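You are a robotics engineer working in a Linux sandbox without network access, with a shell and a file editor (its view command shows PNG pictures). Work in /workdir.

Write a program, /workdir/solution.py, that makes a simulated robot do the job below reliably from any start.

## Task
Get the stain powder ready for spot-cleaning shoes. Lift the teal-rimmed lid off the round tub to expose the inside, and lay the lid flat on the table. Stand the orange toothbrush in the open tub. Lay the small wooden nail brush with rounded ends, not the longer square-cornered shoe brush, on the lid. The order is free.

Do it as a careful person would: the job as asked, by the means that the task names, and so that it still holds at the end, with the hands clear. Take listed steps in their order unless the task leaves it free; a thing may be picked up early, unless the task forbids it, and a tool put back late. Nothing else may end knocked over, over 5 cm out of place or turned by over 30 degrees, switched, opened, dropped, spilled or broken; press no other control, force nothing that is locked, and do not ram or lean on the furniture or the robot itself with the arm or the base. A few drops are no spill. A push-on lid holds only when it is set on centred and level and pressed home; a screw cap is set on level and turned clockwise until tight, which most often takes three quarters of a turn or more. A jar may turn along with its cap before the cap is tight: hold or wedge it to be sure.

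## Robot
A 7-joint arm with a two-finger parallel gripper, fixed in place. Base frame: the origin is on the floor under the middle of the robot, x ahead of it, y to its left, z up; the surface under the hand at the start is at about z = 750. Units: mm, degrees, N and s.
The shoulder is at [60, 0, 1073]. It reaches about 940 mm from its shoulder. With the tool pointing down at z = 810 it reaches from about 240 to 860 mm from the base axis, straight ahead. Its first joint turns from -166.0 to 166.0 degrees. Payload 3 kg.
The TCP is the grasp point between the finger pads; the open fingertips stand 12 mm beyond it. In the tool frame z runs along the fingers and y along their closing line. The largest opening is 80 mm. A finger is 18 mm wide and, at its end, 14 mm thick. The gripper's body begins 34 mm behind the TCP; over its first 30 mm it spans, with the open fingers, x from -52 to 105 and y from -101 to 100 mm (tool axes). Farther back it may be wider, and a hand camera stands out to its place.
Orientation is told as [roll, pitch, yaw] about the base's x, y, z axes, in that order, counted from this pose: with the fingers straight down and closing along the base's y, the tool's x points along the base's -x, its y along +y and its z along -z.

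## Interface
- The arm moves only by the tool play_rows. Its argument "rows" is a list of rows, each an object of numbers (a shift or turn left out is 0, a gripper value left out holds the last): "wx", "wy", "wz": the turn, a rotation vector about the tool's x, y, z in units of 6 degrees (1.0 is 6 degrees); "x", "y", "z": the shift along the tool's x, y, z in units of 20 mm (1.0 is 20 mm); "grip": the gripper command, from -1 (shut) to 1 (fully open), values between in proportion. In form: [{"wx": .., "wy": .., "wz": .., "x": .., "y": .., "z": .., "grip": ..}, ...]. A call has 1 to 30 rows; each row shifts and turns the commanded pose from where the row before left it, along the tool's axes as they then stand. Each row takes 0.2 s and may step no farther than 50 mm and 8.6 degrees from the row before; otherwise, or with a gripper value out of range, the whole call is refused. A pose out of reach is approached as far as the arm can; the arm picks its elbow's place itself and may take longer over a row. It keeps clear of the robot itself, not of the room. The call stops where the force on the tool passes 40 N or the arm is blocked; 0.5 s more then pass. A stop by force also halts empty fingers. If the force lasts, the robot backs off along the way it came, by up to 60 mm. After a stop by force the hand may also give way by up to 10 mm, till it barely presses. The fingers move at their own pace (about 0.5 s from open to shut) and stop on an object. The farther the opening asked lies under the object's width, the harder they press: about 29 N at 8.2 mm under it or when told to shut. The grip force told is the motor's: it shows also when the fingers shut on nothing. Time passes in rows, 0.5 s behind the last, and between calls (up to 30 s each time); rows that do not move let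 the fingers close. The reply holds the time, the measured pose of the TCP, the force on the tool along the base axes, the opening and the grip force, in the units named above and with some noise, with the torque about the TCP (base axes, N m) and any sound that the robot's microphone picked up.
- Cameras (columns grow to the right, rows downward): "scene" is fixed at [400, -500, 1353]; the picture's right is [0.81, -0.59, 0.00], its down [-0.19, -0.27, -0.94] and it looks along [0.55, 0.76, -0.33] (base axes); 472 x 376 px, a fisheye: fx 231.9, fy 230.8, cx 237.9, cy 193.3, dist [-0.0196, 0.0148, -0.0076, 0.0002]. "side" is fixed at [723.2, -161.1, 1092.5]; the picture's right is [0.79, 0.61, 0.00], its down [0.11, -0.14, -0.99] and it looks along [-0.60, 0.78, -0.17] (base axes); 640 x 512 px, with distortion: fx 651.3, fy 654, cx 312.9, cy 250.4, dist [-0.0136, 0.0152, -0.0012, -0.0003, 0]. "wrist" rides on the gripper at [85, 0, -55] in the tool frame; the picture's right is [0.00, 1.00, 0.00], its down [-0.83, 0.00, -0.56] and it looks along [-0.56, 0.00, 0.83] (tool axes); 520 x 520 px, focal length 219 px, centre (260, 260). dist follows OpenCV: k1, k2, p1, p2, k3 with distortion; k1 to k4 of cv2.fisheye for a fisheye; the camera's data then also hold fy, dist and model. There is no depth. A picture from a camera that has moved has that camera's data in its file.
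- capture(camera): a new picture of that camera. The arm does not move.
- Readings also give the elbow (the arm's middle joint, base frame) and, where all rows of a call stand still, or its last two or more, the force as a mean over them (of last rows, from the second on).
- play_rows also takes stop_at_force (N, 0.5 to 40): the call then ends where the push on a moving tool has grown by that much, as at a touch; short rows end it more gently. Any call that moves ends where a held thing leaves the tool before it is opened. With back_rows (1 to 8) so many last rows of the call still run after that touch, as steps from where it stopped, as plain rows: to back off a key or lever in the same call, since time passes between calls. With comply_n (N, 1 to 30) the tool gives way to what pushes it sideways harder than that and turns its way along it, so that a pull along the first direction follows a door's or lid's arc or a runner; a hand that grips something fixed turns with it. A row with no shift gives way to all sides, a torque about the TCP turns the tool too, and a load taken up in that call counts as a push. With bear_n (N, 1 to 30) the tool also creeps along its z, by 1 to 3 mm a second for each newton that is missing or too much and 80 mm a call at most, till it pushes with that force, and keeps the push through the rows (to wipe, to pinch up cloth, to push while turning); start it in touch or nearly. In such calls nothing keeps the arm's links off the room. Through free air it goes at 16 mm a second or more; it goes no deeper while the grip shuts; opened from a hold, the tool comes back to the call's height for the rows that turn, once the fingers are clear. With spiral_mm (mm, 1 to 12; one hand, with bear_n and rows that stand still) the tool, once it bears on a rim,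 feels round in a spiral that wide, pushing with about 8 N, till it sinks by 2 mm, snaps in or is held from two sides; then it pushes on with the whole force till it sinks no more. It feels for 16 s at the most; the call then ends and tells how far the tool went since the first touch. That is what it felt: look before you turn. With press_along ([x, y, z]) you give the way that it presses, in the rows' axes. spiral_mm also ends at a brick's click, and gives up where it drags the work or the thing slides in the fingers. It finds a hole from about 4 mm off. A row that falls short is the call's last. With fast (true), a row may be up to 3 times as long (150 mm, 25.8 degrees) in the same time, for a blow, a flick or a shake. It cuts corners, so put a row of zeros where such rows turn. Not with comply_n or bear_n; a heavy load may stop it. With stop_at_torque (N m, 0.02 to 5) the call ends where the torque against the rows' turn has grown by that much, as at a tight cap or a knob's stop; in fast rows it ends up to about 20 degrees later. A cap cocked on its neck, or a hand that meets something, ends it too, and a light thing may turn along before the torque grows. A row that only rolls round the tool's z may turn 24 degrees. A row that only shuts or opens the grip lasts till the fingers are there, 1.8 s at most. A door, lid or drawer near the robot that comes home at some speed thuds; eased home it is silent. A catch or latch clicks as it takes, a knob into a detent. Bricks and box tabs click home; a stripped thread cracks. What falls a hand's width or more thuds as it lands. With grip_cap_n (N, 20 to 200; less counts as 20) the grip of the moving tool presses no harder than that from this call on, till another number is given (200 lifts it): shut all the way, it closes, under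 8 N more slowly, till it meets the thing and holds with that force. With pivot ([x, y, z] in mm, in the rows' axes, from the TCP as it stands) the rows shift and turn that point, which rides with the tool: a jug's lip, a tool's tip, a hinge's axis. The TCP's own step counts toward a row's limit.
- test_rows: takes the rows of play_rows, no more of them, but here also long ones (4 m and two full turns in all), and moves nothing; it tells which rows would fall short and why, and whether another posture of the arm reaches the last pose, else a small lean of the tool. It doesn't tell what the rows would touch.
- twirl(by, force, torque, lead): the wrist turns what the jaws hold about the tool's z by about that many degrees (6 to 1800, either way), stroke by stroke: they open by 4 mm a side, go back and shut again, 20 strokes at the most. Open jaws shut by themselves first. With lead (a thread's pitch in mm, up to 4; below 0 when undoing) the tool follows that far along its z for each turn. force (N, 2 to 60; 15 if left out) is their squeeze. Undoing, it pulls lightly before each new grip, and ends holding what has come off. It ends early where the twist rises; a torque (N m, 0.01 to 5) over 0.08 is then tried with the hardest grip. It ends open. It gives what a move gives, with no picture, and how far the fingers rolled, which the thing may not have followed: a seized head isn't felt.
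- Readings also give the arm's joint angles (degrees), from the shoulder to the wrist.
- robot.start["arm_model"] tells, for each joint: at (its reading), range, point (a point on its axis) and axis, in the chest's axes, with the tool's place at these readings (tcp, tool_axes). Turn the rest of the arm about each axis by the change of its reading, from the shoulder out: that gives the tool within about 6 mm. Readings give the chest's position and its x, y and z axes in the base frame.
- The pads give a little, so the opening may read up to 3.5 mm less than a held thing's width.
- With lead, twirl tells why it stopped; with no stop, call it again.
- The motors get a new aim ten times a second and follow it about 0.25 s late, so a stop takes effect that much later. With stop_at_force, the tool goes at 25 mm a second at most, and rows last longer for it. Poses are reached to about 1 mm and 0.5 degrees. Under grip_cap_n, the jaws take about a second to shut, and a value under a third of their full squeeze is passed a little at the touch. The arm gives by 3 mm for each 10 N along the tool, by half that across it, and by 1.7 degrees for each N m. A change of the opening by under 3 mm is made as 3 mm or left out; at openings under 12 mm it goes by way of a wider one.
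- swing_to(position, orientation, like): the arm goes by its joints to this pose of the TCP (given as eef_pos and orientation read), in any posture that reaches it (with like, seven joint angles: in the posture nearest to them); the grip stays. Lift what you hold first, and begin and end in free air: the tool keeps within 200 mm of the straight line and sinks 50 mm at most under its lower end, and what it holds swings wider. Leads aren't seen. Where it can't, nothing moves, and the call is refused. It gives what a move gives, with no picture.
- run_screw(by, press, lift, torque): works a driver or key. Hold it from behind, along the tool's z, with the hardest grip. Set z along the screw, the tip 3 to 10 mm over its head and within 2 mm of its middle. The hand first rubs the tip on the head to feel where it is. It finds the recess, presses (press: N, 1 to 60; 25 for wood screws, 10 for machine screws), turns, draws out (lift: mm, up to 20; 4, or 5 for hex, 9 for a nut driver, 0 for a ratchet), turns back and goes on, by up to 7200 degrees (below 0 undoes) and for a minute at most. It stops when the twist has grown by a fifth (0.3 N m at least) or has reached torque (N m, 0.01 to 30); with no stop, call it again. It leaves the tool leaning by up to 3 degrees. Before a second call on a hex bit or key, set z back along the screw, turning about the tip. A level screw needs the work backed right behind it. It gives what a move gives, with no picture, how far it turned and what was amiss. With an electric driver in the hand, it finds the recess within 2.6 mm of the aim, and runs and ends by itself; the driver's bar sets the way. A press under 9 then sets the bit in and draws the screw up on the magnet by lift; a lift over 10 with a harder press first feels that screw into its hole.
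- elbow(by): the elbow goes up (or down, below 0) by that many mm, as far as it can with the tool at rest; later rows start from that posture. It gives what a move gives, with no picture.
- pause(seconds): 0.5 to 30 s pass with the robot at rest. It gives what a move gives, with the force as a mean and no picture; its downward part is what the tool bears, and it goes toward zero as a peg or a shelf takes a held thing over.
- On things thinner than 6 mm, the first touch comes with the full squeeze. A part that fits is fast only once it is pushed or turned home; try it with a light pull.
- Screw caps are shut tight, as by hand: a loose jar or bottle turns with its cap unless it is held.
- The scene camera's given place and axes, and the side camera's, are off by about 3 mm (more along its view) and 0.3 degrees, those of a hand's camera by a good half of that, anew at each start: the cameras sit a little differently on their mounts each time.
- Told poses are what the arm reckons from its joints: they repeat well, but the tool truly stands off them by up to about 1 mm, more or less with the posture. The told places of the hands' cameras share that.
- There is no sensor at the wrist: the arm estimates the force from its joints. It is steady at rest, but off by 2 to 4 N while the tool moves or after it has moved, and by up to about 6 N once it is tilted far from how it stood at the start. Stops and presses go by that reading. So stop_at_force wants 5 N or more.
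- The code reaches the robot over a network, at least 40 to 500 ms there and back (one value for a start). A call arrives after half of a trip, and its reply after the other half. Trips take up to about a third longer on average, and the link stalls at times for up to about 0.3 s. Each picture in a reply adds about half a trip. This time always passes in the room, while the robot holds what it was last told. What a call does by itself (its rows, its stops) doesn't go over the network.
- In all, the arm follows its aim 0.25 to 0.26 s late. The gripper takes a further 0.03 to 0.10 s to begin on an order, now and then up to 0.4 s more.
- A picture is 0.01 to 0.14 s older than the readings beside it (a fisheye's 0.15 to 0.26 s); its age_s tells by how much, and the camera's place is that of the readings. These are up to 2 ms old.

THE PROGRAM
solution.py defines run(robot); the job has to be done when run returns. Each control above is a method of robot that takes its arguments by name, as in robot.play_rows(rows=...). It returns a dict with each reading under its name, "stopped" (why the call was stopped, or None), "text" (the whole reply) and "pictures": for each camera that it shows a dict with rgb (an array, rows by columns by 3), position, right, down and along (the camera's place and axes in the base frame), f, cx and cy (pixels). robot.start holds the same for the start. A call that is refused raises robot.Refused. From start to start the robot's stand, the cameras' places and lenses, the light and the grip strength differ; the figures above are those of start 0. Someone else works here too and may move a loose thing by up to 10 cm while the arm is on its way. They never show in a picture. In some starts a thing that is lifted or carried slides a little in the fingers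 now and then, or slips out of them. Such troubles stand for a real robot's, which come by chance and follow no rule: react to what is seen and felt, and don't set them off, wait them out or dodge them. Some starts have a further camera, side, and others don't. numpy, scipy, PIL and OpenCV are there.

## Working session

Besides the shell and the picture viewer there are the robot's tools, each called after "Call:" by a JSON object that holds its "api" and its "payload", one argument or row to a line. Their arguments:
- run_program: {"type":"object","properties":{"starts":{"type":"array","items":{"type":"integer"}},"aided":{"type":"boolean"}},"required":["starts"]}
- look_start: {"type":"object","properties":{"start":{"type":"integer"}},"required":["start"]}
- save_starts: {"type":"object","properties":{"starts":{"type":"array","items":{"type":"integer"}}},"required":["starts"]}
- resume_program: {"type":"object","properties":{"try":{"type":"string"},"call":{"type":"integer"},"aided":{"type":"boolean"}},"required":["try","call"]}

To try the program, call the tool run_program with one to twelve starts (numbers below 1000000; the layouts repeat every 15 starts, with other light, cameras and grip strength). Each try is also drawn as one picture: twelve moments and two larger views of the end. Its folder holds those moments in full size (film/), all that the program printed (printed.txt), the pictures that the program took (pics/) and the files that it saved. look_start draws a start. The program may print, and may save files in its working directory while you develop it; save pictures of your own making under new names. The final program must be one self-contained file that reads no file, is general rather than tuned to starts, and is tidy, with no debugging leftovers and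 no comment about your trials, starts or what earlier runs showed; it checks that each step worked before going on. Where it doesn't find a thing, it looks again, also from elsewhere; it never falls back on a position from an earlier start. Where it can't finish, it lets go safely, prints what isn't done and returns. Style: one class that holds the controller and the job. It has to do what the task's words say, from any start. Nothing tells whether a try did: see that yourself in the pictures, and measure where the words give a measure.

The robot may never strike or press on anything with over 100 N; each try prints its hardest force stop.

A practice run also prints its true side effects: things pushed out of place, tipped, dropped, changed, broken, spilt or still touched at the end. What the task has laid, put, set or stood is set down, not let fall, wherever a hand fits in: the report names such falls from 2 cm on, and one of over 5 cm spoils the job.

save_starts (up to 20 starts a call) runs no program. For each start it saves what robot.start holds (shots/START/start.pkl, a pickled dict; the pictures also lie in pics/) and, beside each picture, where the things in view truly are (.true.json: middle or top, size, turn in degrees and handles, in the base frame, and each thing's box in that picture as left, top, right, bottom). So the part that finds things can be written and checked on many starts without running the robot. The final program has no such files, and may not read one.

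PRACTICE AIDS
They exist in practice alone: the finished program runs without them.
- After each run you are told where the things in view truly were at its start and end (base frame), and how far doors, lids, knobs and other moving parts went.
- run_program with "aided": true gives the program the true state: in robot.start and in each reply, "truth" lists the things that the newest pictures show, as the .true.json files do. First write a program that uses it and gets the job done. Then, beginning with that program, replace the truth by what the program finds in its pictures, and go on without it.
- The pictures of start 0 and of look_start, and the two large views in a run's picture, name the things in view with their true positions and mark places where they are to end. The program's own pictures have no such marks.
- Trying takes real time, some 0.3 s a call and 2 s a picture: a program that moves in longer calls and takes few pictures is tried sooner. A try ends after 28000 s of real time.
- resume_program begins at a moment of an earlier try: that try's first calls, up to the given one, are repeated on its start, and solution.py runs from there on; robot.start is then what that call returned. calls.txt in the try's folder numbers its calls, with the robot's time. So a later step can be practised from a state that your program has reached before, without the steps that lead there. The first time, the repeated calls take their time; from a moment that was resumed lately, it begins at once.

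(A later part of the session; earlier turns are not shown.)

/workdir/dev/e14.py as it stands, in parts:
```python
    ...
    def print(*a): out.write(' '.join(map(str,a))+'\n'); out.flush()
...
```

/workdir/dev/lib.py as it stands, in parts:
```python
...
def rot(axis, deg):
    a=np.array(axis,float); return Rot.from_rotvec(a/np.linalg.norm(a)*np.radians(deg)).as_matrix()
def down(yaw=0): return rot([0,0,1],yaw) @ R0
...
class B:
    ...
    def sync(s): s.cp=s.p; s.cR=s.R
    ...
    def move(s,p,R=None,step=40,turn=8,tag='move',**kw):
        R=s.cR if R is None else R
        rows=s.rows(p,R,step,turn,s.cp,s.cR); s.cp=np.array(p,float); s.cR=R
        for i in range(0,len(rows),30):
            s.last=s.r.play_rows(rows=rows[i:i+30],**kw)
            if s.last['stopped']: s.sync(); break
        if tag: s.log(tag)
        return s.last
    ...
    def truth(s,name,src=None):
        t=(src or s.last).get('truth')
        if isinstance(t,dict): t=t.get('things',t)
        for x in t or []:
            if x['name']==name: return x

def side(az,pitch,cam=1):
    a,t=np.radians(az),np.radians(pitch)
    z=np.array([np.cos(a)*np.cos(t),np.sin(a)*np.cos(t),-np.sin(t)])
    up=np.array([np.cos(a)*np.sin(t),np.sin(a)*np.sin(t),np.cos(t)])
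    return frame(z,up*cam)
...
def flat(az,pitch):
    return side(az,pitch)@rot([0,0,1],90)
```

View /tmp/m.png

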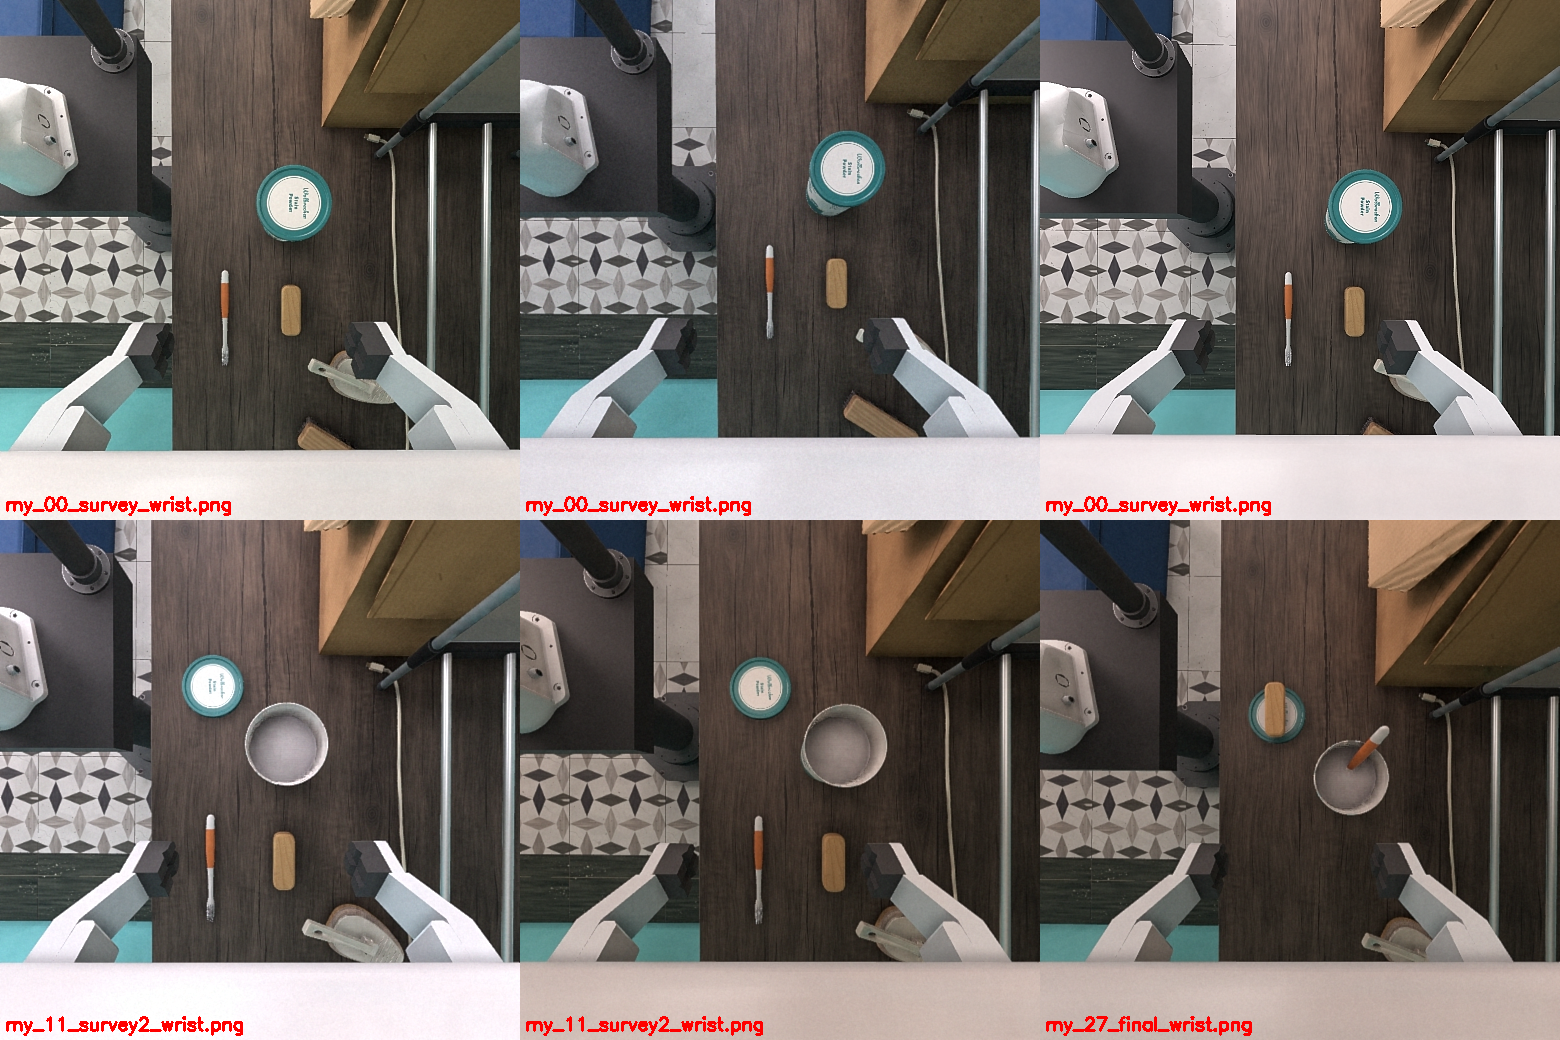

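View /tmp/m2.png

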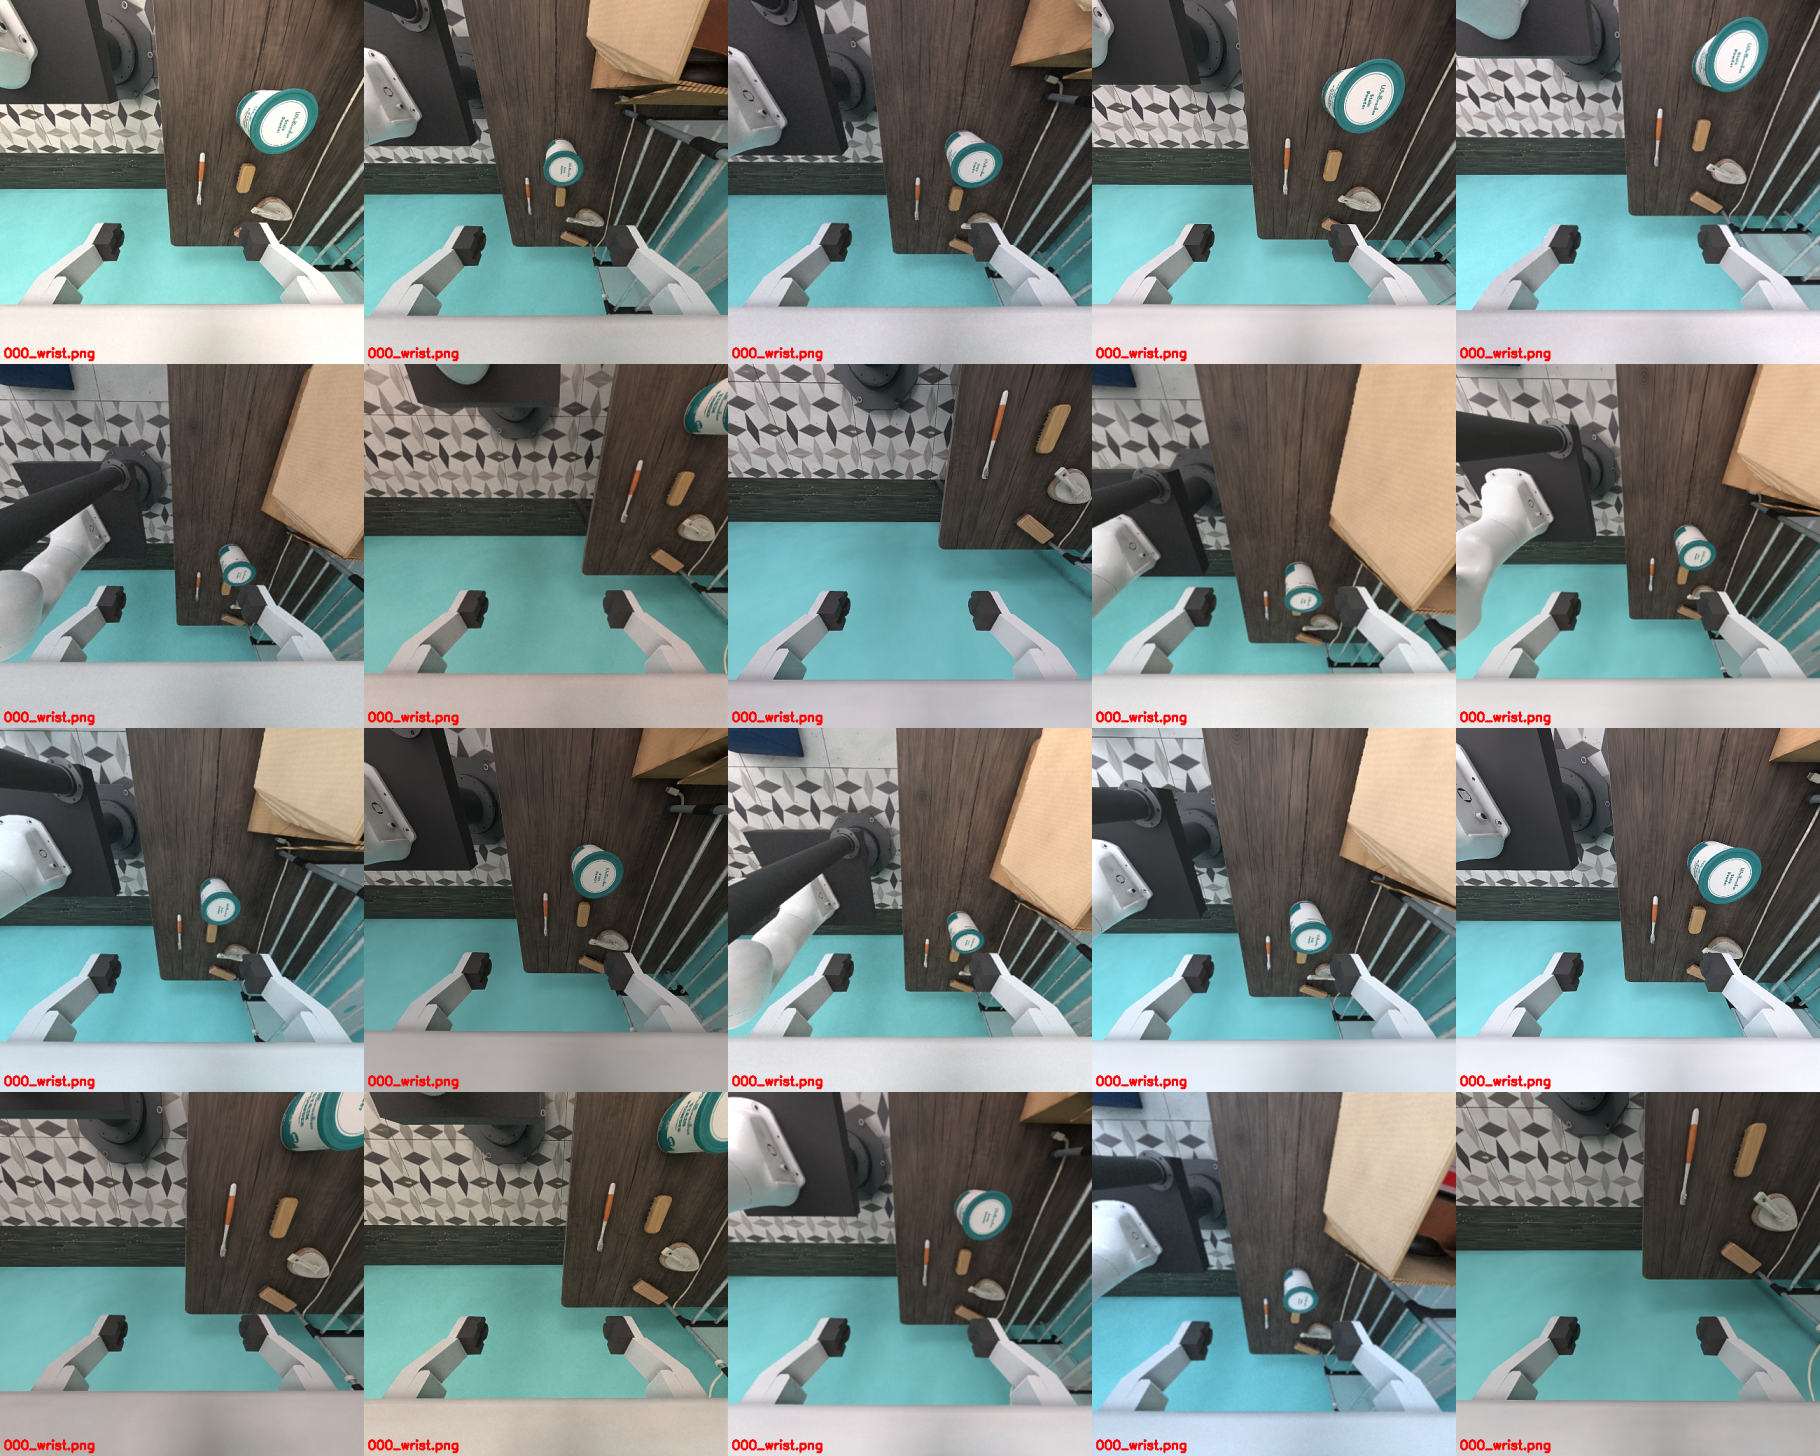

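```bash
cd /workdir; cat > dev/e17.py <<'E'
Z=np.array([0,0,1.])
def unit(a): return np.array([np.cos(np.radians(a)),np.sin(np.radians(a)),0])
class Lost(Exception): pass
def run(robot):
    b=B(robot); K={}
    out=open('log.txt','w')
    def log(*a): out.write(' '.join(map(str,a))+'\n'); out.flush()
    def st(tag):
        l=b.last; s=''
        for n,sh in (('stain powder tub','tub'),('lid','lid'),('nail brush','nail'),('toothbrush','tooth')):
            t=b.truth(n)
            if t: s+=' %s %s y%d t%d'%(sh,[int(x) for x in t['centre']],t['yaw'],t['tilt'])
        log('%-7s'%tag,l['time_s'],[int(x) for x in l['eef_pos']],'w',l['gripper_width'],s,(l['stopped'] or '')[:50],[x for x in l['text'].split('\n') if 'heard' in x] or '','q',[int(x) for x in l['joint angles']])
    def mv(p,R=None,tag='',**kw):
        b.move(p,R,tag=None,**kw); st(tag)
        s=b.last['stopped'] or ''
        if 'changed by' in s: return
        if s or np.linalg.norm(b.p-p)>6:
            log(b.last['text']); print(tag,s or 'short'); b.sync(); cap('stop'); raise Lost
    def grip(w): b.last=robot.play_rows(rows=[dict(grip=w/40-1)]); st('w%d'%w)
    def cap(name):
        b.cap('wrist','%02d_%s'%(b.n,name))
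        for t in b.got['truth'] if isinstance(b.got['truth'],list) else b.got['truth']['things']:
            if 'yaw' in t: K[t['name']]=(np.array(t['centre']),t['yaw'])
    def top(c,h,name,yaw=0):
        R=down(yaw)@rot([0,1,0],34); mv(np.r_[c[:2],h]-R@[85,0,-55],R,name); cap(name)
    R=down(0)@rot([0,1,0],34)
    b.last=robot.swing_to(position=[270,470,1110],orientation=[0,34,0],like=[55,0,5,105,30,90,55]); b.sync(); st('swing'); log(b.last['text']); cap('survey')
    def lid():
        for k in range(4):
            L=K['lid'][0]; top(L,1060,'lid')
            if np.linalg.norm(K['lid'][0]-L)>1.5: continue
            az=150; u=unit(az); T=[0,0,12]; C=[0,14,12]
            def go(d,z,pit,C,tag,step=3,**kw):
                R=side(az,pit); mv(np.r_[L[:2],z]-u*d-R@np.array(C,float),R,tag,step=step,**kw)
            mv(L-u*110+Z*150,down(az-90),'turn'); mv(L-u*110+Z*100,side(az,5),'side'); grip(0)
            go(66,866,5,C,'near',20); cap('near')
            if np.linalg.norm(K['lid'][0]-L)<1.5: break
            mv(b.cp+Z*150)
        go(48.5,866,5,C,'in',3); cap('in'); go(48.5,874,0,C,'raise',1.5)
        for w in (12,16,20,24):
            grip(w)
            if 'pop' in b.last['text']: break
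        grip(0)
        go(64,874,0,C,'back',4); go(64,881,0,T,'up',5); grip(36); cap('loose')
        go(47.5,881,0,T,'in'); grip(0); go(47.5,889,0,T,'lift'); cap('pinch'); go(64.5,889,0,T,'shift',4); go(64.5,881,0,T,'rest'); grip(40)
        go(50.5,881,0,T,'deeper'); grip(0); go(50.5,892,0,T,'lift',5); cap('deep'); go(70,892,0,T,'back',10); mv(b.cp+unit(az+90)*150,None,'aside',step=25)
        G=np.r_[L[:2]+[-120,-120],750]; F=np.array([0,-5,107.])
        R=side(az,46); mv(G+u*56+Z*12-R@F,R,'lean',step=20,turn=6); cap('lean')
        mv(G+u*56-Z*2-R@F,R,'touch',step=3,stop_at_force=5); grip(80)
        p=b.cp.copy(); p[2]=799; mv(p-u*8,None,'down',step=4); mv(b.cp-u*25,None,'out',step=3)
        mv(b.cp+Z*200,down(az-90),'up')
    def nail():
        grip(60)
        for k in range(6):
            N,y=K['nail brush']; y=(y+90)%180-90
            if k==0: top(N,1050,'ntop'); N,y=K['nail brush']; y=(y+90)%180-90; mv(np.r_[N[:2],950],down(y),'over')
            mv(np.r_[N[:2],840],down(y),'above'); cap('nabove')
            if np.linalg.norm(K['nail brush'][0]-N)>1.5: continue
            mv(np.r_[N[:2],775],down(y),'down',step=12); cap('ndown')
            if np.linalg.norm(K['nail brush'][0]-N)>1.5: mv(b.cp+Z*65); continue
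            break
        grip(0); mv(b.cp+Z*30,None,'lift',step=10); cap('nheld')
        mv(b.cp+Z*125,None,'up',step=25); D=K['lid'][0]
        mv(np.r_[D[:2],930],down(0),'carry',step=25)
        for k in range(4):
            D=K['lid'][0]; mv(np.r_[D[:2],830],down(0),'above',step=20); cap('nover')
            if np.linalg.norm(K['lid'][0]-D)<1.5: break
        mv(np.r_[D[:2],795],None,'near',step=12); mv(np.r_[D[:2],782],None,'touch',step=3,stop_at_force=6); grip(60); mv(b.cp+Z*200,None,'up',step=25)
    def tooth():
        grip(40)
        for k in range(6):
            if k==0: top(K['toothbrush'][0],1050,'ttop')
            N,y=K['toothbrush']; R=down(y); G=np.r_[N[:2],768]-unit(y)*67
            if k==0: mv(G+Z*190,R,'over')
            mv(G+Z*60,R,'above'); cap('tabove')
            if np.linalg.norm(K['toothbrush'][0]-N)>1.5: continue
            mv(G,R,'down',step=12); cap('tdown')
            if np.linalg.norm(K['toothbrush'][0]-N)>1.5: mv(b.cp+Z*60); continue
            break
        mv(G-Z*8,R,'table',step=2,stop_at_force=5); grip(0); foot=np.array([-162,0,6.5])
        mv(b.cp+Z*30,None,'lift',step=10); cap('theld'); mv(b.cp+Z*190,None,'up',step=25)
        R=flat(150,12); u=unit(150)*17
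        for k in range(4):
            D=K['stain powder tub'][0]; mv(np.r_[D[:2],895]+u-R@foot,R,'over',step=25); cap('tover')
            if np.linalg.norm(K['stain powder tub'][0]-D)<1.5: break
        mv(np.r_[D[:2],770]+u-R@foot,R,'in',step=12); cap('tin')
        mv(np.r_[D[:2],749]+u-R@foot,R,'touch',step=2,stop_at_force=5); mv(b.cp+Z,None,'ease'); grip(19); grip(60)
        mv(b.cp-R[:,2]*70,None,'back',step=12); cap('tback'); mv(b.cp+Z*100,down(0),'up')
    for f,n in ((lid,1),(nail,3),(tooth,3)):
        for k in range(n):
            try: f(); ok=1
            except Lost:
                ok=0; b.last=robot.play_rows(rows=[dict(grip=1)]); mv(np.r_[b.p[:2],max(b.p[2],1050)],None,'rise'); mv(b.cp,down(20))
            top([230,480],1190,'survey')
            if ok: break
        if not ok: return
E
cat dev/lib.py dev/e17.py > solution.py
```

```text
(no output)
```

Call:
{"api": "run_program", "payload": {
  "starts": [5,7,8,9,10,11,12,13,14,15],
  "aided": true
}}

```text
start 5: the program crashed; ended at 0 s after 1 calls; force stops 0; side effects: none; picture: runs/024_start5/film.png
truly, at the start (base frame, mm): stain powder tub middle [130.0, 570.0, 813.0], turned 0.0 degrees; toothbrush middle [330.0, 450.0, 758.0], turned 0.0 degrees; nail brush middle [310.0, 580.0, 767.0], turned 0.0 degrees; lid middle [130.0, 570.0, 874.0], turned 0.0 degrees; front box flap middle [-235.0, 630.0, 954.0], turned to 0.1 degrees (shut -245.0, open 0.0)
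truly, at the end (base frame, mm): stain powder tub middle [130.0, 570.0, 813.0], turned 0.0 degrees; toothbrush middle [330.0, 450.0, 758.0], turned 0.0 degrees; nail brush middle [310.0, 580.0, 767.0], turned 0.0 degrees; lid middle [130.0, 570.0, 874.0], turned 0.0 degrees; front box flap middle [-235.0, 630.0, 954.0], turned to 0.1 degrees (shut -245.0, open 0.0)
truly, parts that move: front box flap turns from -245 (shut) to 0 (open) degrees: 0.1 at the start, 0.1 to 0.1 on the way, 0.1 at the end
Traceback (most recent call last):
  File "solution.py", line 104, in run
    b.last=robot.swing_to(position=[270,470,1110],orientation=[0,34,0],like=[55,0,5,105,30,90,55]); b.sync(); st('swing'); log(b.last['text']); cap('survey')
           ~~~~~~~~~~~~~~^^^^^^^^^^^^^^^^^^^^^^^^^^^^^^^^^^^^^^^^^^^^^^^^^^^^^^^^^^^^^^^^^^^^^^^^^
Refused: it found no way there; nothing moved

start 7: the program crashed; ended at 92 s after 57 calls; force stops 1, the hardest at 47 N; side effects: none; picture: runs/024_start7/film.png
truly, at the start (base frame, mm): stain powder tub middle [180.0, 520.0, 813.0], turned 0.0 degrees; toothbrush middle [380.0, 400.0, 758.0], turned 0.0 degrees; nail brush middle [360.0, 530.0, 767.0], turned 0.0 degrees; lid middle [180.0, 520.0, 874.0], turned 0.0 degrees
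truly, at the end (base frame, mm): stain powder tub middle [176.0, 520.0, 813.0], turned 2.0 degrees; toothbrush middle [380.0, 400.0, 758.0], turned 0.0 degrees; nail brush middle [283.0, 576.0, 767.0], turned -2.0 degrees; lid middle [176.0, 543.0, 878.0], turned 0.0 degrees; scrubber handle middle [471.0, 611.0, 803.0], turned to 14.9 degrees (shut 0.0, open 80.0); shoe rack middle [381.0, 846.0, 1148.0], turned 0.0 degrees; black trainer middle [303.0, 874.0, 1282.0], turned 0.0 degrees; right box flap middle [4.0, 794.0, 955.0], turned to 0.1 degrees (shut -255.0, open 0.0); white scrubber middle [505.0, 678.0, 778.0], turned 63.0 degrees
truly, parts that move: scrubber handle turns from 0 (shut) to 80 (open) degrees: 14.9 at the start, 14.9 to 14.9 on the way, 14.9 at the end; right box flap turns from -255 (shut) to 0 (open) degrees: 0.1 at the start, 0.1 to 0.1 on the way, 0.1 at the end; front box flap turns from -245 (shut) to 0 (open) degrees: 0.1 at the start, 0.1 to 0.1 on the way, 0.1 at the end
down stopped in row 6: the force on the tool passed its limit at 47 N (the readings are from after the stop); the commanded pose is now the measured one
survey short
Traceback (most recent call last):
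  File "solution.py", line 171, in run
    top([230,480],1190,'survey')
    ~~~^^^^^^^^^^^^^^^^^^^^^^^^^
  File "solution.py", line 102, in top
    R=down(yaw)@rot([0,1,0],34); mv(np.r_[c[:2],h]-R@[85,0,-55],R,name); cap(name)
                                 ~~^^^^^^^^^^^^^^^^^^^^^^^^^^^^^^^^^^^^
  File "solution.py", line 95, in mv
    log(b.last['text']); print(tag,s or 'short'); b.sync(); cap('stop'); raise Lost
                                                                         ^^^^^^^^^^
<run_path>.Lost

start 8: the program ran to its end; ended at 116 s after 87 calls; force stops 0; side effects: none; picture: runs/024_start8/film.png
truly, at the start (base frame, mm): stain powder tub middle [130.0, 570.0, 813.0], turned 0.0 degrees; toothbrush middle [330.0, 450.0, 758.0], turned 0.0 degrees; nail brush middle [310.0, 580.0, 767.0], turned 0.0 degrees; lid middle [130.0, 570.0, 874.0], turned 0.0 degrees; front box flap middle [-235.0, 630.0, 954.0], turned to 0.1 degrees (shut -245.0, open 0.0); tan sandal middle [-123.0, 809.0, 971.0], turned 71.0 degrees; red trainer middle [-238.0, 854.0, 943.0], turned 76.0 degrees; navy deck shoe middle [-345.0, 772.0, 879.0], turned -85.0 degrees; right box flap middle [-46.0, 844.0, 955.0], turned to 0.1 degrees (shut -255.0, open 0.0); cardboard box middle [-237.0, 836.0, 894.0], turned 0.0 degrees; black trainer middle [-278.0, 877.0, 1009.0], turned 78.0 degrees
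truly, at the end (base frame, mm): stain powder tub middle [127.0, 571.0, 813.0], turned 2.0 degrees; toothbrush middle [98.0, 588.0, 848.0], turned -30.0 degrees; nail brush middle [2.0, 453.0, 776.0], turned 0.0 degrees; lid middle [2.0, 453.0, 755.0], turned 3.0 degrees; scrubber handle middle [421.0, 661.0, 803.0], turned to 14.9 degrees (shut 0.0, open 80.0); shoe rack middle [331.0, 896.0, 1148.0], turned 0.0 degrees; white scrubber middle [455.0, 728.0, 778.0], turned 63.0 degrees
truly, parts that move: front box flap turns from -245 (shut) to 0 (open) degrees: 0.1 at the start, 0.1 to 0.1 on the way, 0.1 at the end; right box flap turns from -255 (shut) to 0 (open) degrees: 0.1 at the start, 0.1 to 0.1 on the way, 0.1 at the end; scrubber handle turns from 0 (shut) to 80 (open) degrees: 14.9 at the start, 14.9 to 14.9 on the way, 14.9 at the end

start 9: the program ran to its end; ended at 140 s after 87 calls; force stops 0; side effects: none; picture: runs/024_start9/film.png
truly, at the start (base frame, mm): stain powder tub middle [130.0, 570.0, 813.0], turned 0.0 degrees; toothbrush middle [330.0, 450.0, 758.0], turned 0.0 degrees; nail brush middle [310.0, 580.0, 767.0], turned 0.0 degrees; lid middle [130.0, 570.0, 874.0], turned 0.0 degrees; front box flap middle [-235.0, 630.0, 954.0], turned to 0.1 degrees (shut -245.0, open 0.0)
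truly, at the end (base frame, mm): stain powder tub middle [127.0, 573.0, 813.0], turned 2.0 degrees; toothbrush middle [98.0, 590.0, 848.0], turned -30.0 degrees; nail brush middle [2.0, 456.0, 776.0], turned 0.0 degrees; lid middle [2.0, 456.0, 755.0], turned 4.0 degrees; scrubber handle middle [421.0, 661.0, 803.0], turned to 14.9 degrees (shut 0.0, open 80.0); shoe rack middle [331.0, 896.0, 1148.0], turned 0.0 degrees; white scrubber middle [455.0, 728.0, 778.0], turned 63.0 degrees
truly, parts that move: front box flap turns from -245 (shut) to 0 (open) degrees: 0.1 at the start, 0.1 to 0.1 on the way, 0.1 at the end; scrubber handle turns from 0 (shut) to 80 (open) degrees: 14.9 at the start, 14.9 to 14.9 on the way, 14.9 at the end; right box flap turns from -255 (shut) to 0 (open) degrees: 0.1 at the start, 0.1 to 0.1 on the way, 0.1 at the end

start 10: the program ran to its end; ended at 109 s after 87 calls; force stops 0; side effects: none; picture: runs/024_start10/film.png
truly, at the start (base frame, mm): stain powder tub middle [130.0, 570.0, 813.0], turned 0.0 degrees; toothbrush middle [330.0, 450.0, 758.0], turned 0.0 degrees; nail brush middle [310.0, 580.0, 767.0], turned 0.0 degrees; lid middle [130.0, 570.0, 874.0], turned 0.0 degrees; front box flap middle [-235.0, 630.0, 954.0], turned to 0.1 degrees (shut -245.0, open 0.0); tan sandal middle [-123.0, 809.0, 971.0], turned 71.0 degrees; right box flap middle [-46.0, 844.0, 955.0], turned to 0.1 degrees (shut -255.0, open 0.0)
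truly, at the end (base frame, mm): stain powder tub middle [127.0, 573.0, 813.0], turned 3.0 degrees; toothbrush middle [97.0, 589.0, 848.0], turned -31.0 degrees; nail brush middle [6.0, 455.0, 776.0], turned 0.0 degrees; lid middle [6.0, 455.0, 755.0], turned 3.0 degrees; scrubber handle middle [421.0, 661.0, 803.0], turned to 14.9 degrees (shut 0.0, open 80.0); shoe rack middle [331.0, 896.0, 1148.0], turned 0.0 degrees; white scrubber middle [455.0, 728.0, 778.0], turned 63.0 degrees
truly, parts that move: front box flap turns from -245 (shut) to 0 (open) degrees: 0.1 at the start, 0.1 to 0.1 on the way, 0.1 at the end; right box flap turns from -255 (shut) to 0 (open) degrees: 0.1 at the start, 0.1 to 0.1 on the way, 0.1 at the end; scrubber handle turns from 0 (shut) to 80 (open) degrees: 14.9 at the start, 14.9 to 14.9 on the way, 14.9 at the end

start 11: the program ran to its end; ended at 157 s after 105 calls; force stops 0; side effects: none; picture: runs/024_start11/film.png
truly, at the start (base frame, mm): stain powder tub middle [130.0, 570.0, 813.0], turned 0.0 degrees; toothbrush middle [330.0, 450.0, 758.0], turned 0.0 degrees; nail brush middle [310.0, 580.0, 767.0], turned 0.0 degrees; lid middle [130.0, 570.0, 874.0], turned 0.0 degrees; front box flap middle [-235.0, 630.0, 954.0], turned to 0.1 degrees (shut -245.0, open 0.0)
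truly, at the end (base frame, mm): stain powder tub middle [126.0, 571.0, 813.0], turned 3.0 degrees; toothbrush middle [97.0, 587.0, 848.0], turned -32.0 degrees; nail brush middle [10.0, 452.0, 776.0], turned 0.0 degrees; lid middle [10.0, 452.0, 755.0], turned 3.0 degrees; scrubber handle middle [421.0, 661.0, 803.0], turned to 14.9 degrees (shut 0.0, open 80.0); shoe rack middle [331.0, 896.0, 1148.0], turned 0.0 degrees; white scrubber middle [455.0, 728.0, 778.0], turned 63.0 degrees
truly, parts that move: front box flap turns from -245 (shut) to 0 (open) degrees: 0.1 at the start, 0.1 to 0.1 on the way, 0.1 at the end; scrubber handle turns from 0 (shut) to 80 (open) degrees: 14.9 at the start, 14.9 to 14.9 on the way, 14.9 at the end; right box flap turns from -255 (shut) to 0 (open) degrees: 0.1 at the start, 0.1 to 0.1 on the way, 0.1 at the end
up stopped in row 5: the held thing left the tool; the commanded pose is now the measured one

start 12: the program crashed; ended at 0 s after 1 calls; force stops 0; side effects: none; picture: runs/024_start12/film.png
truly, at the start (base frame, mm): stain powder tub middle [130.0, 570.0, 813.0], turned 0.0 degrees; toothbrush middle [330.0, 450.0, 758.0], turned 0.0 degrees; nail brush middle [310.0, 580.0, 767.0], turned 0.0 degrees; lid middle [130.0, 570.0, 874.0], turned 0.0 degrees; front box flap middle [-235.0, 630.0, 954.0], turned to 0.1 degrees (shut -245.0, open 0.0)
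truly, at the end (base frame, mm): stain powder tub middle [130.0, 570.0, 813.0], turned 0.0 degrees; toothbrush middle [330.0, 450.0, 758.0], turned 0.0 degrees; nail brush middle [310.0, 580.0, 767.0], turned 0.0 degrees; lid middle [130.0, 570.0, 874.0], turned 0.0 degrees; front box flap middle [-235.0, 630.0, 954.0], turned to 0.1 degrees (shut -245.0, open 0.0)
truly, parts that move: front box flap turns from -245 (shut) to 0 (open) degrees: 0.1 at the start, 0.1 to 0.1 on the way, 0.1 at the end
Traceback (most recent call last):
  File "solution.py", line 104, in run
    b.last=robot.swing_to(position=[270,470,1110],orientation=[0,34,0],like=[55,0,5,105,30,90,55]); b.sync(); st('swing'); log(b.last['text']); cap('survey')
           ~~~~~~~~~~~~~~^^^^^^^^^^^^^^^^^^^^^^^^^^^^^^^^^^^^^^^^^^^^^^^^^^^^^^^^^^^^^^^^^^^^^^^^^
Refused: it found no way there; nothing moved

start 13: the program ran to its end; ended at 121 s after 87 calls; force stops 0; side effects: none; picture: runs/024_start13/film.png
truly, at the start (base frame, mm): stain powder tub middle [130.0, 570.0, 813.0], turned 0.0 degrees; toothbrush middle [330.0, 450.0, 758.0], turned 0.0 degrees; nail brush middle [310.0, 580.0, 767.0], turned 0.0 degrees; lid middle [130.0, 570.0, 874.0], turned 0.0 degrees; front box flap middle [-235.0, 630.0, 954.0], turned to 0.1 degrees (shut -245.0, open 0.0); tan sandal middle [-123.0, 809.0, 971.0], turned 71.0 degrees; right box flap middle [-46.0, 844.0, 955.0], turned to 0.1 degrees (shut -255.0, open 0.0); red trainer middle [-238.0, 854.0, 943.0], turned 76.0 degrees
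truly, at the end (base frame, mm): stain powder tub middle [126.0, 572.0, 813.0], turned 3.0 degrees; toothbrush middle [96.0, 588.0, 848.0], turned -31.0 degrees; nail brush middle [2.0, 455.0, 776.0], turned 0.0 degrees; lid middle [2.0, 454.0, 755.0], turned 3.0 degrees; scrubber handle middle [421.0, 661.0, 803.0], turned to 14.9 degrees (shut 0.0, open 80.0); shoe rack middle [331.0, 896.0, 1148.0], turned 0.0 degrees; white scrubber middle [455.0, 728.0, 778.0], turned 63.0 degrees
truly, parts that move: front box flap turns from -245 (shut) to 0 (open) degrees: 0.1 at the start, 0.1 to 0.1 on the way, 0.1 at the end; right box flap turns from -255 (shut) to 0 (open) degrees: 0.1 at the start, 0.1 to 0.1 on the way, 0.1 at the end; scrubber handle turns from 0 (shut) to 80 (open) degrees: 14.9 at the start, 14.9 to 14.9 on the way, 14.9 at the end

start 14: the program ran to its end; ended at 126 s after 89 calls; force stops 0; side effects: none; picture: runs/024_start14/film.png
truly, at the start (base frame, mm): stain powder tub middle [130.0, 570.0, 813.0], turned 0.0 degrees; toothbrush middle [330.0, 450.0, 758.0], turned 0.0 degrees; nail brush middle [310.0, 580.0, 767.0], turned 0.0 degrees; lid middle [130.0, 570.0, 874.0], turned 0.0 degrees; front box flap middle [-235.0, 630.0, 954.0], turned to 0.1 degrees (shut -245.0, open 0.0)
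truly, at the end (base frame, mm): stain powder tub middle [126.0, 572.0, 813.0], turned 3.0 degrees; toothbrush middle [96.0, 587.0, 848.0], turned -28.0 degrees; nail brush middle [5.0, 452.0, 776.0], turned 0.0 degrees; lid middle [6.0, 450.0, 755.0], turned 4.0 degrees; scrubber handle middle [421.0, 661.0, 803.0], turned to 14.9 degrees (shut 0.0, open 80.0); shoe rack middle [331.0, 896.0, 1148.0], turned 0.0 degrees; white scrubber middle [455.0, 728.0, 778.0], turned 63.0 degrees
truly, parts that move: front box flap turns from -245 (shut) to 0 (open) degrees: 0.1 at the start, 0.1 to 0.1 on the way, 0.1 at the end; scrubber handle turns from 0 (shut) to 80 (open) degrees: 14.9 at the start, 14.9 to 14.9 on the way, 14.9 at the end; right box flap turns from -255 (shut) to 0 (open) degrees: 0.1 at the start, 0.1 to 0.1 on the way, 0.1 at the end

start 15: the program ran to its end; ended at 167 s after 110 calls; force stops 0; side effects: none; picture: runs/024_start15/film.png
truly, at the start (base frame, mm): stain powder tub middle [180.0, 570.0, 813.0], turned 0.0 degrees; toothbrush middle [380.0, 450.0, 758.0], turned 0.0 degrees; nail brush middle [360.0, 580.0, 767.0], turned 0.0 degrees; lid middle [180.0, 570.0, 874.0], turned 0.0 degrees
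truly, at the end (base frame, mm): stain powder tub middle [177.0, 571.0, 813.0], turned 3.0 degrees; toothbrush middle [147.0, 587.0, 848.0], turned -31.0 degrees; nail brush middle [56.0, 452.0, 776.0], turned 0.0 degrees; lid middle [55.0, 453.0, 755.0], turned 3.0 degrees; scrubber handle middle [471.0, 661.0, 803.0], turned to 14.9 degrees (shut 0.0, open 80.0); shoe rack middle [381.0, 896.0, 1148.0], turned 0.0 degrees
truly, parts that move: scrubber handle turns from 0 (shut) to 80 (open) degrees: 14.9 at the start, 14.9 to 14.9 on the way, 14.9 at the end; right box flap turns from -255 (shut) to 0 (open) degrees: 0.1 at the start, 0.1 to 0.1 on the way, 0.1 at the end; front box flap turns from -245 (shut) to 0 (open) degrees: 0.1 at the start, 0.1 to 0.1 on the way, 0.1 at the end
up stopped in row 3: the held thing left the tool; the commanded pose is now the measured one
```

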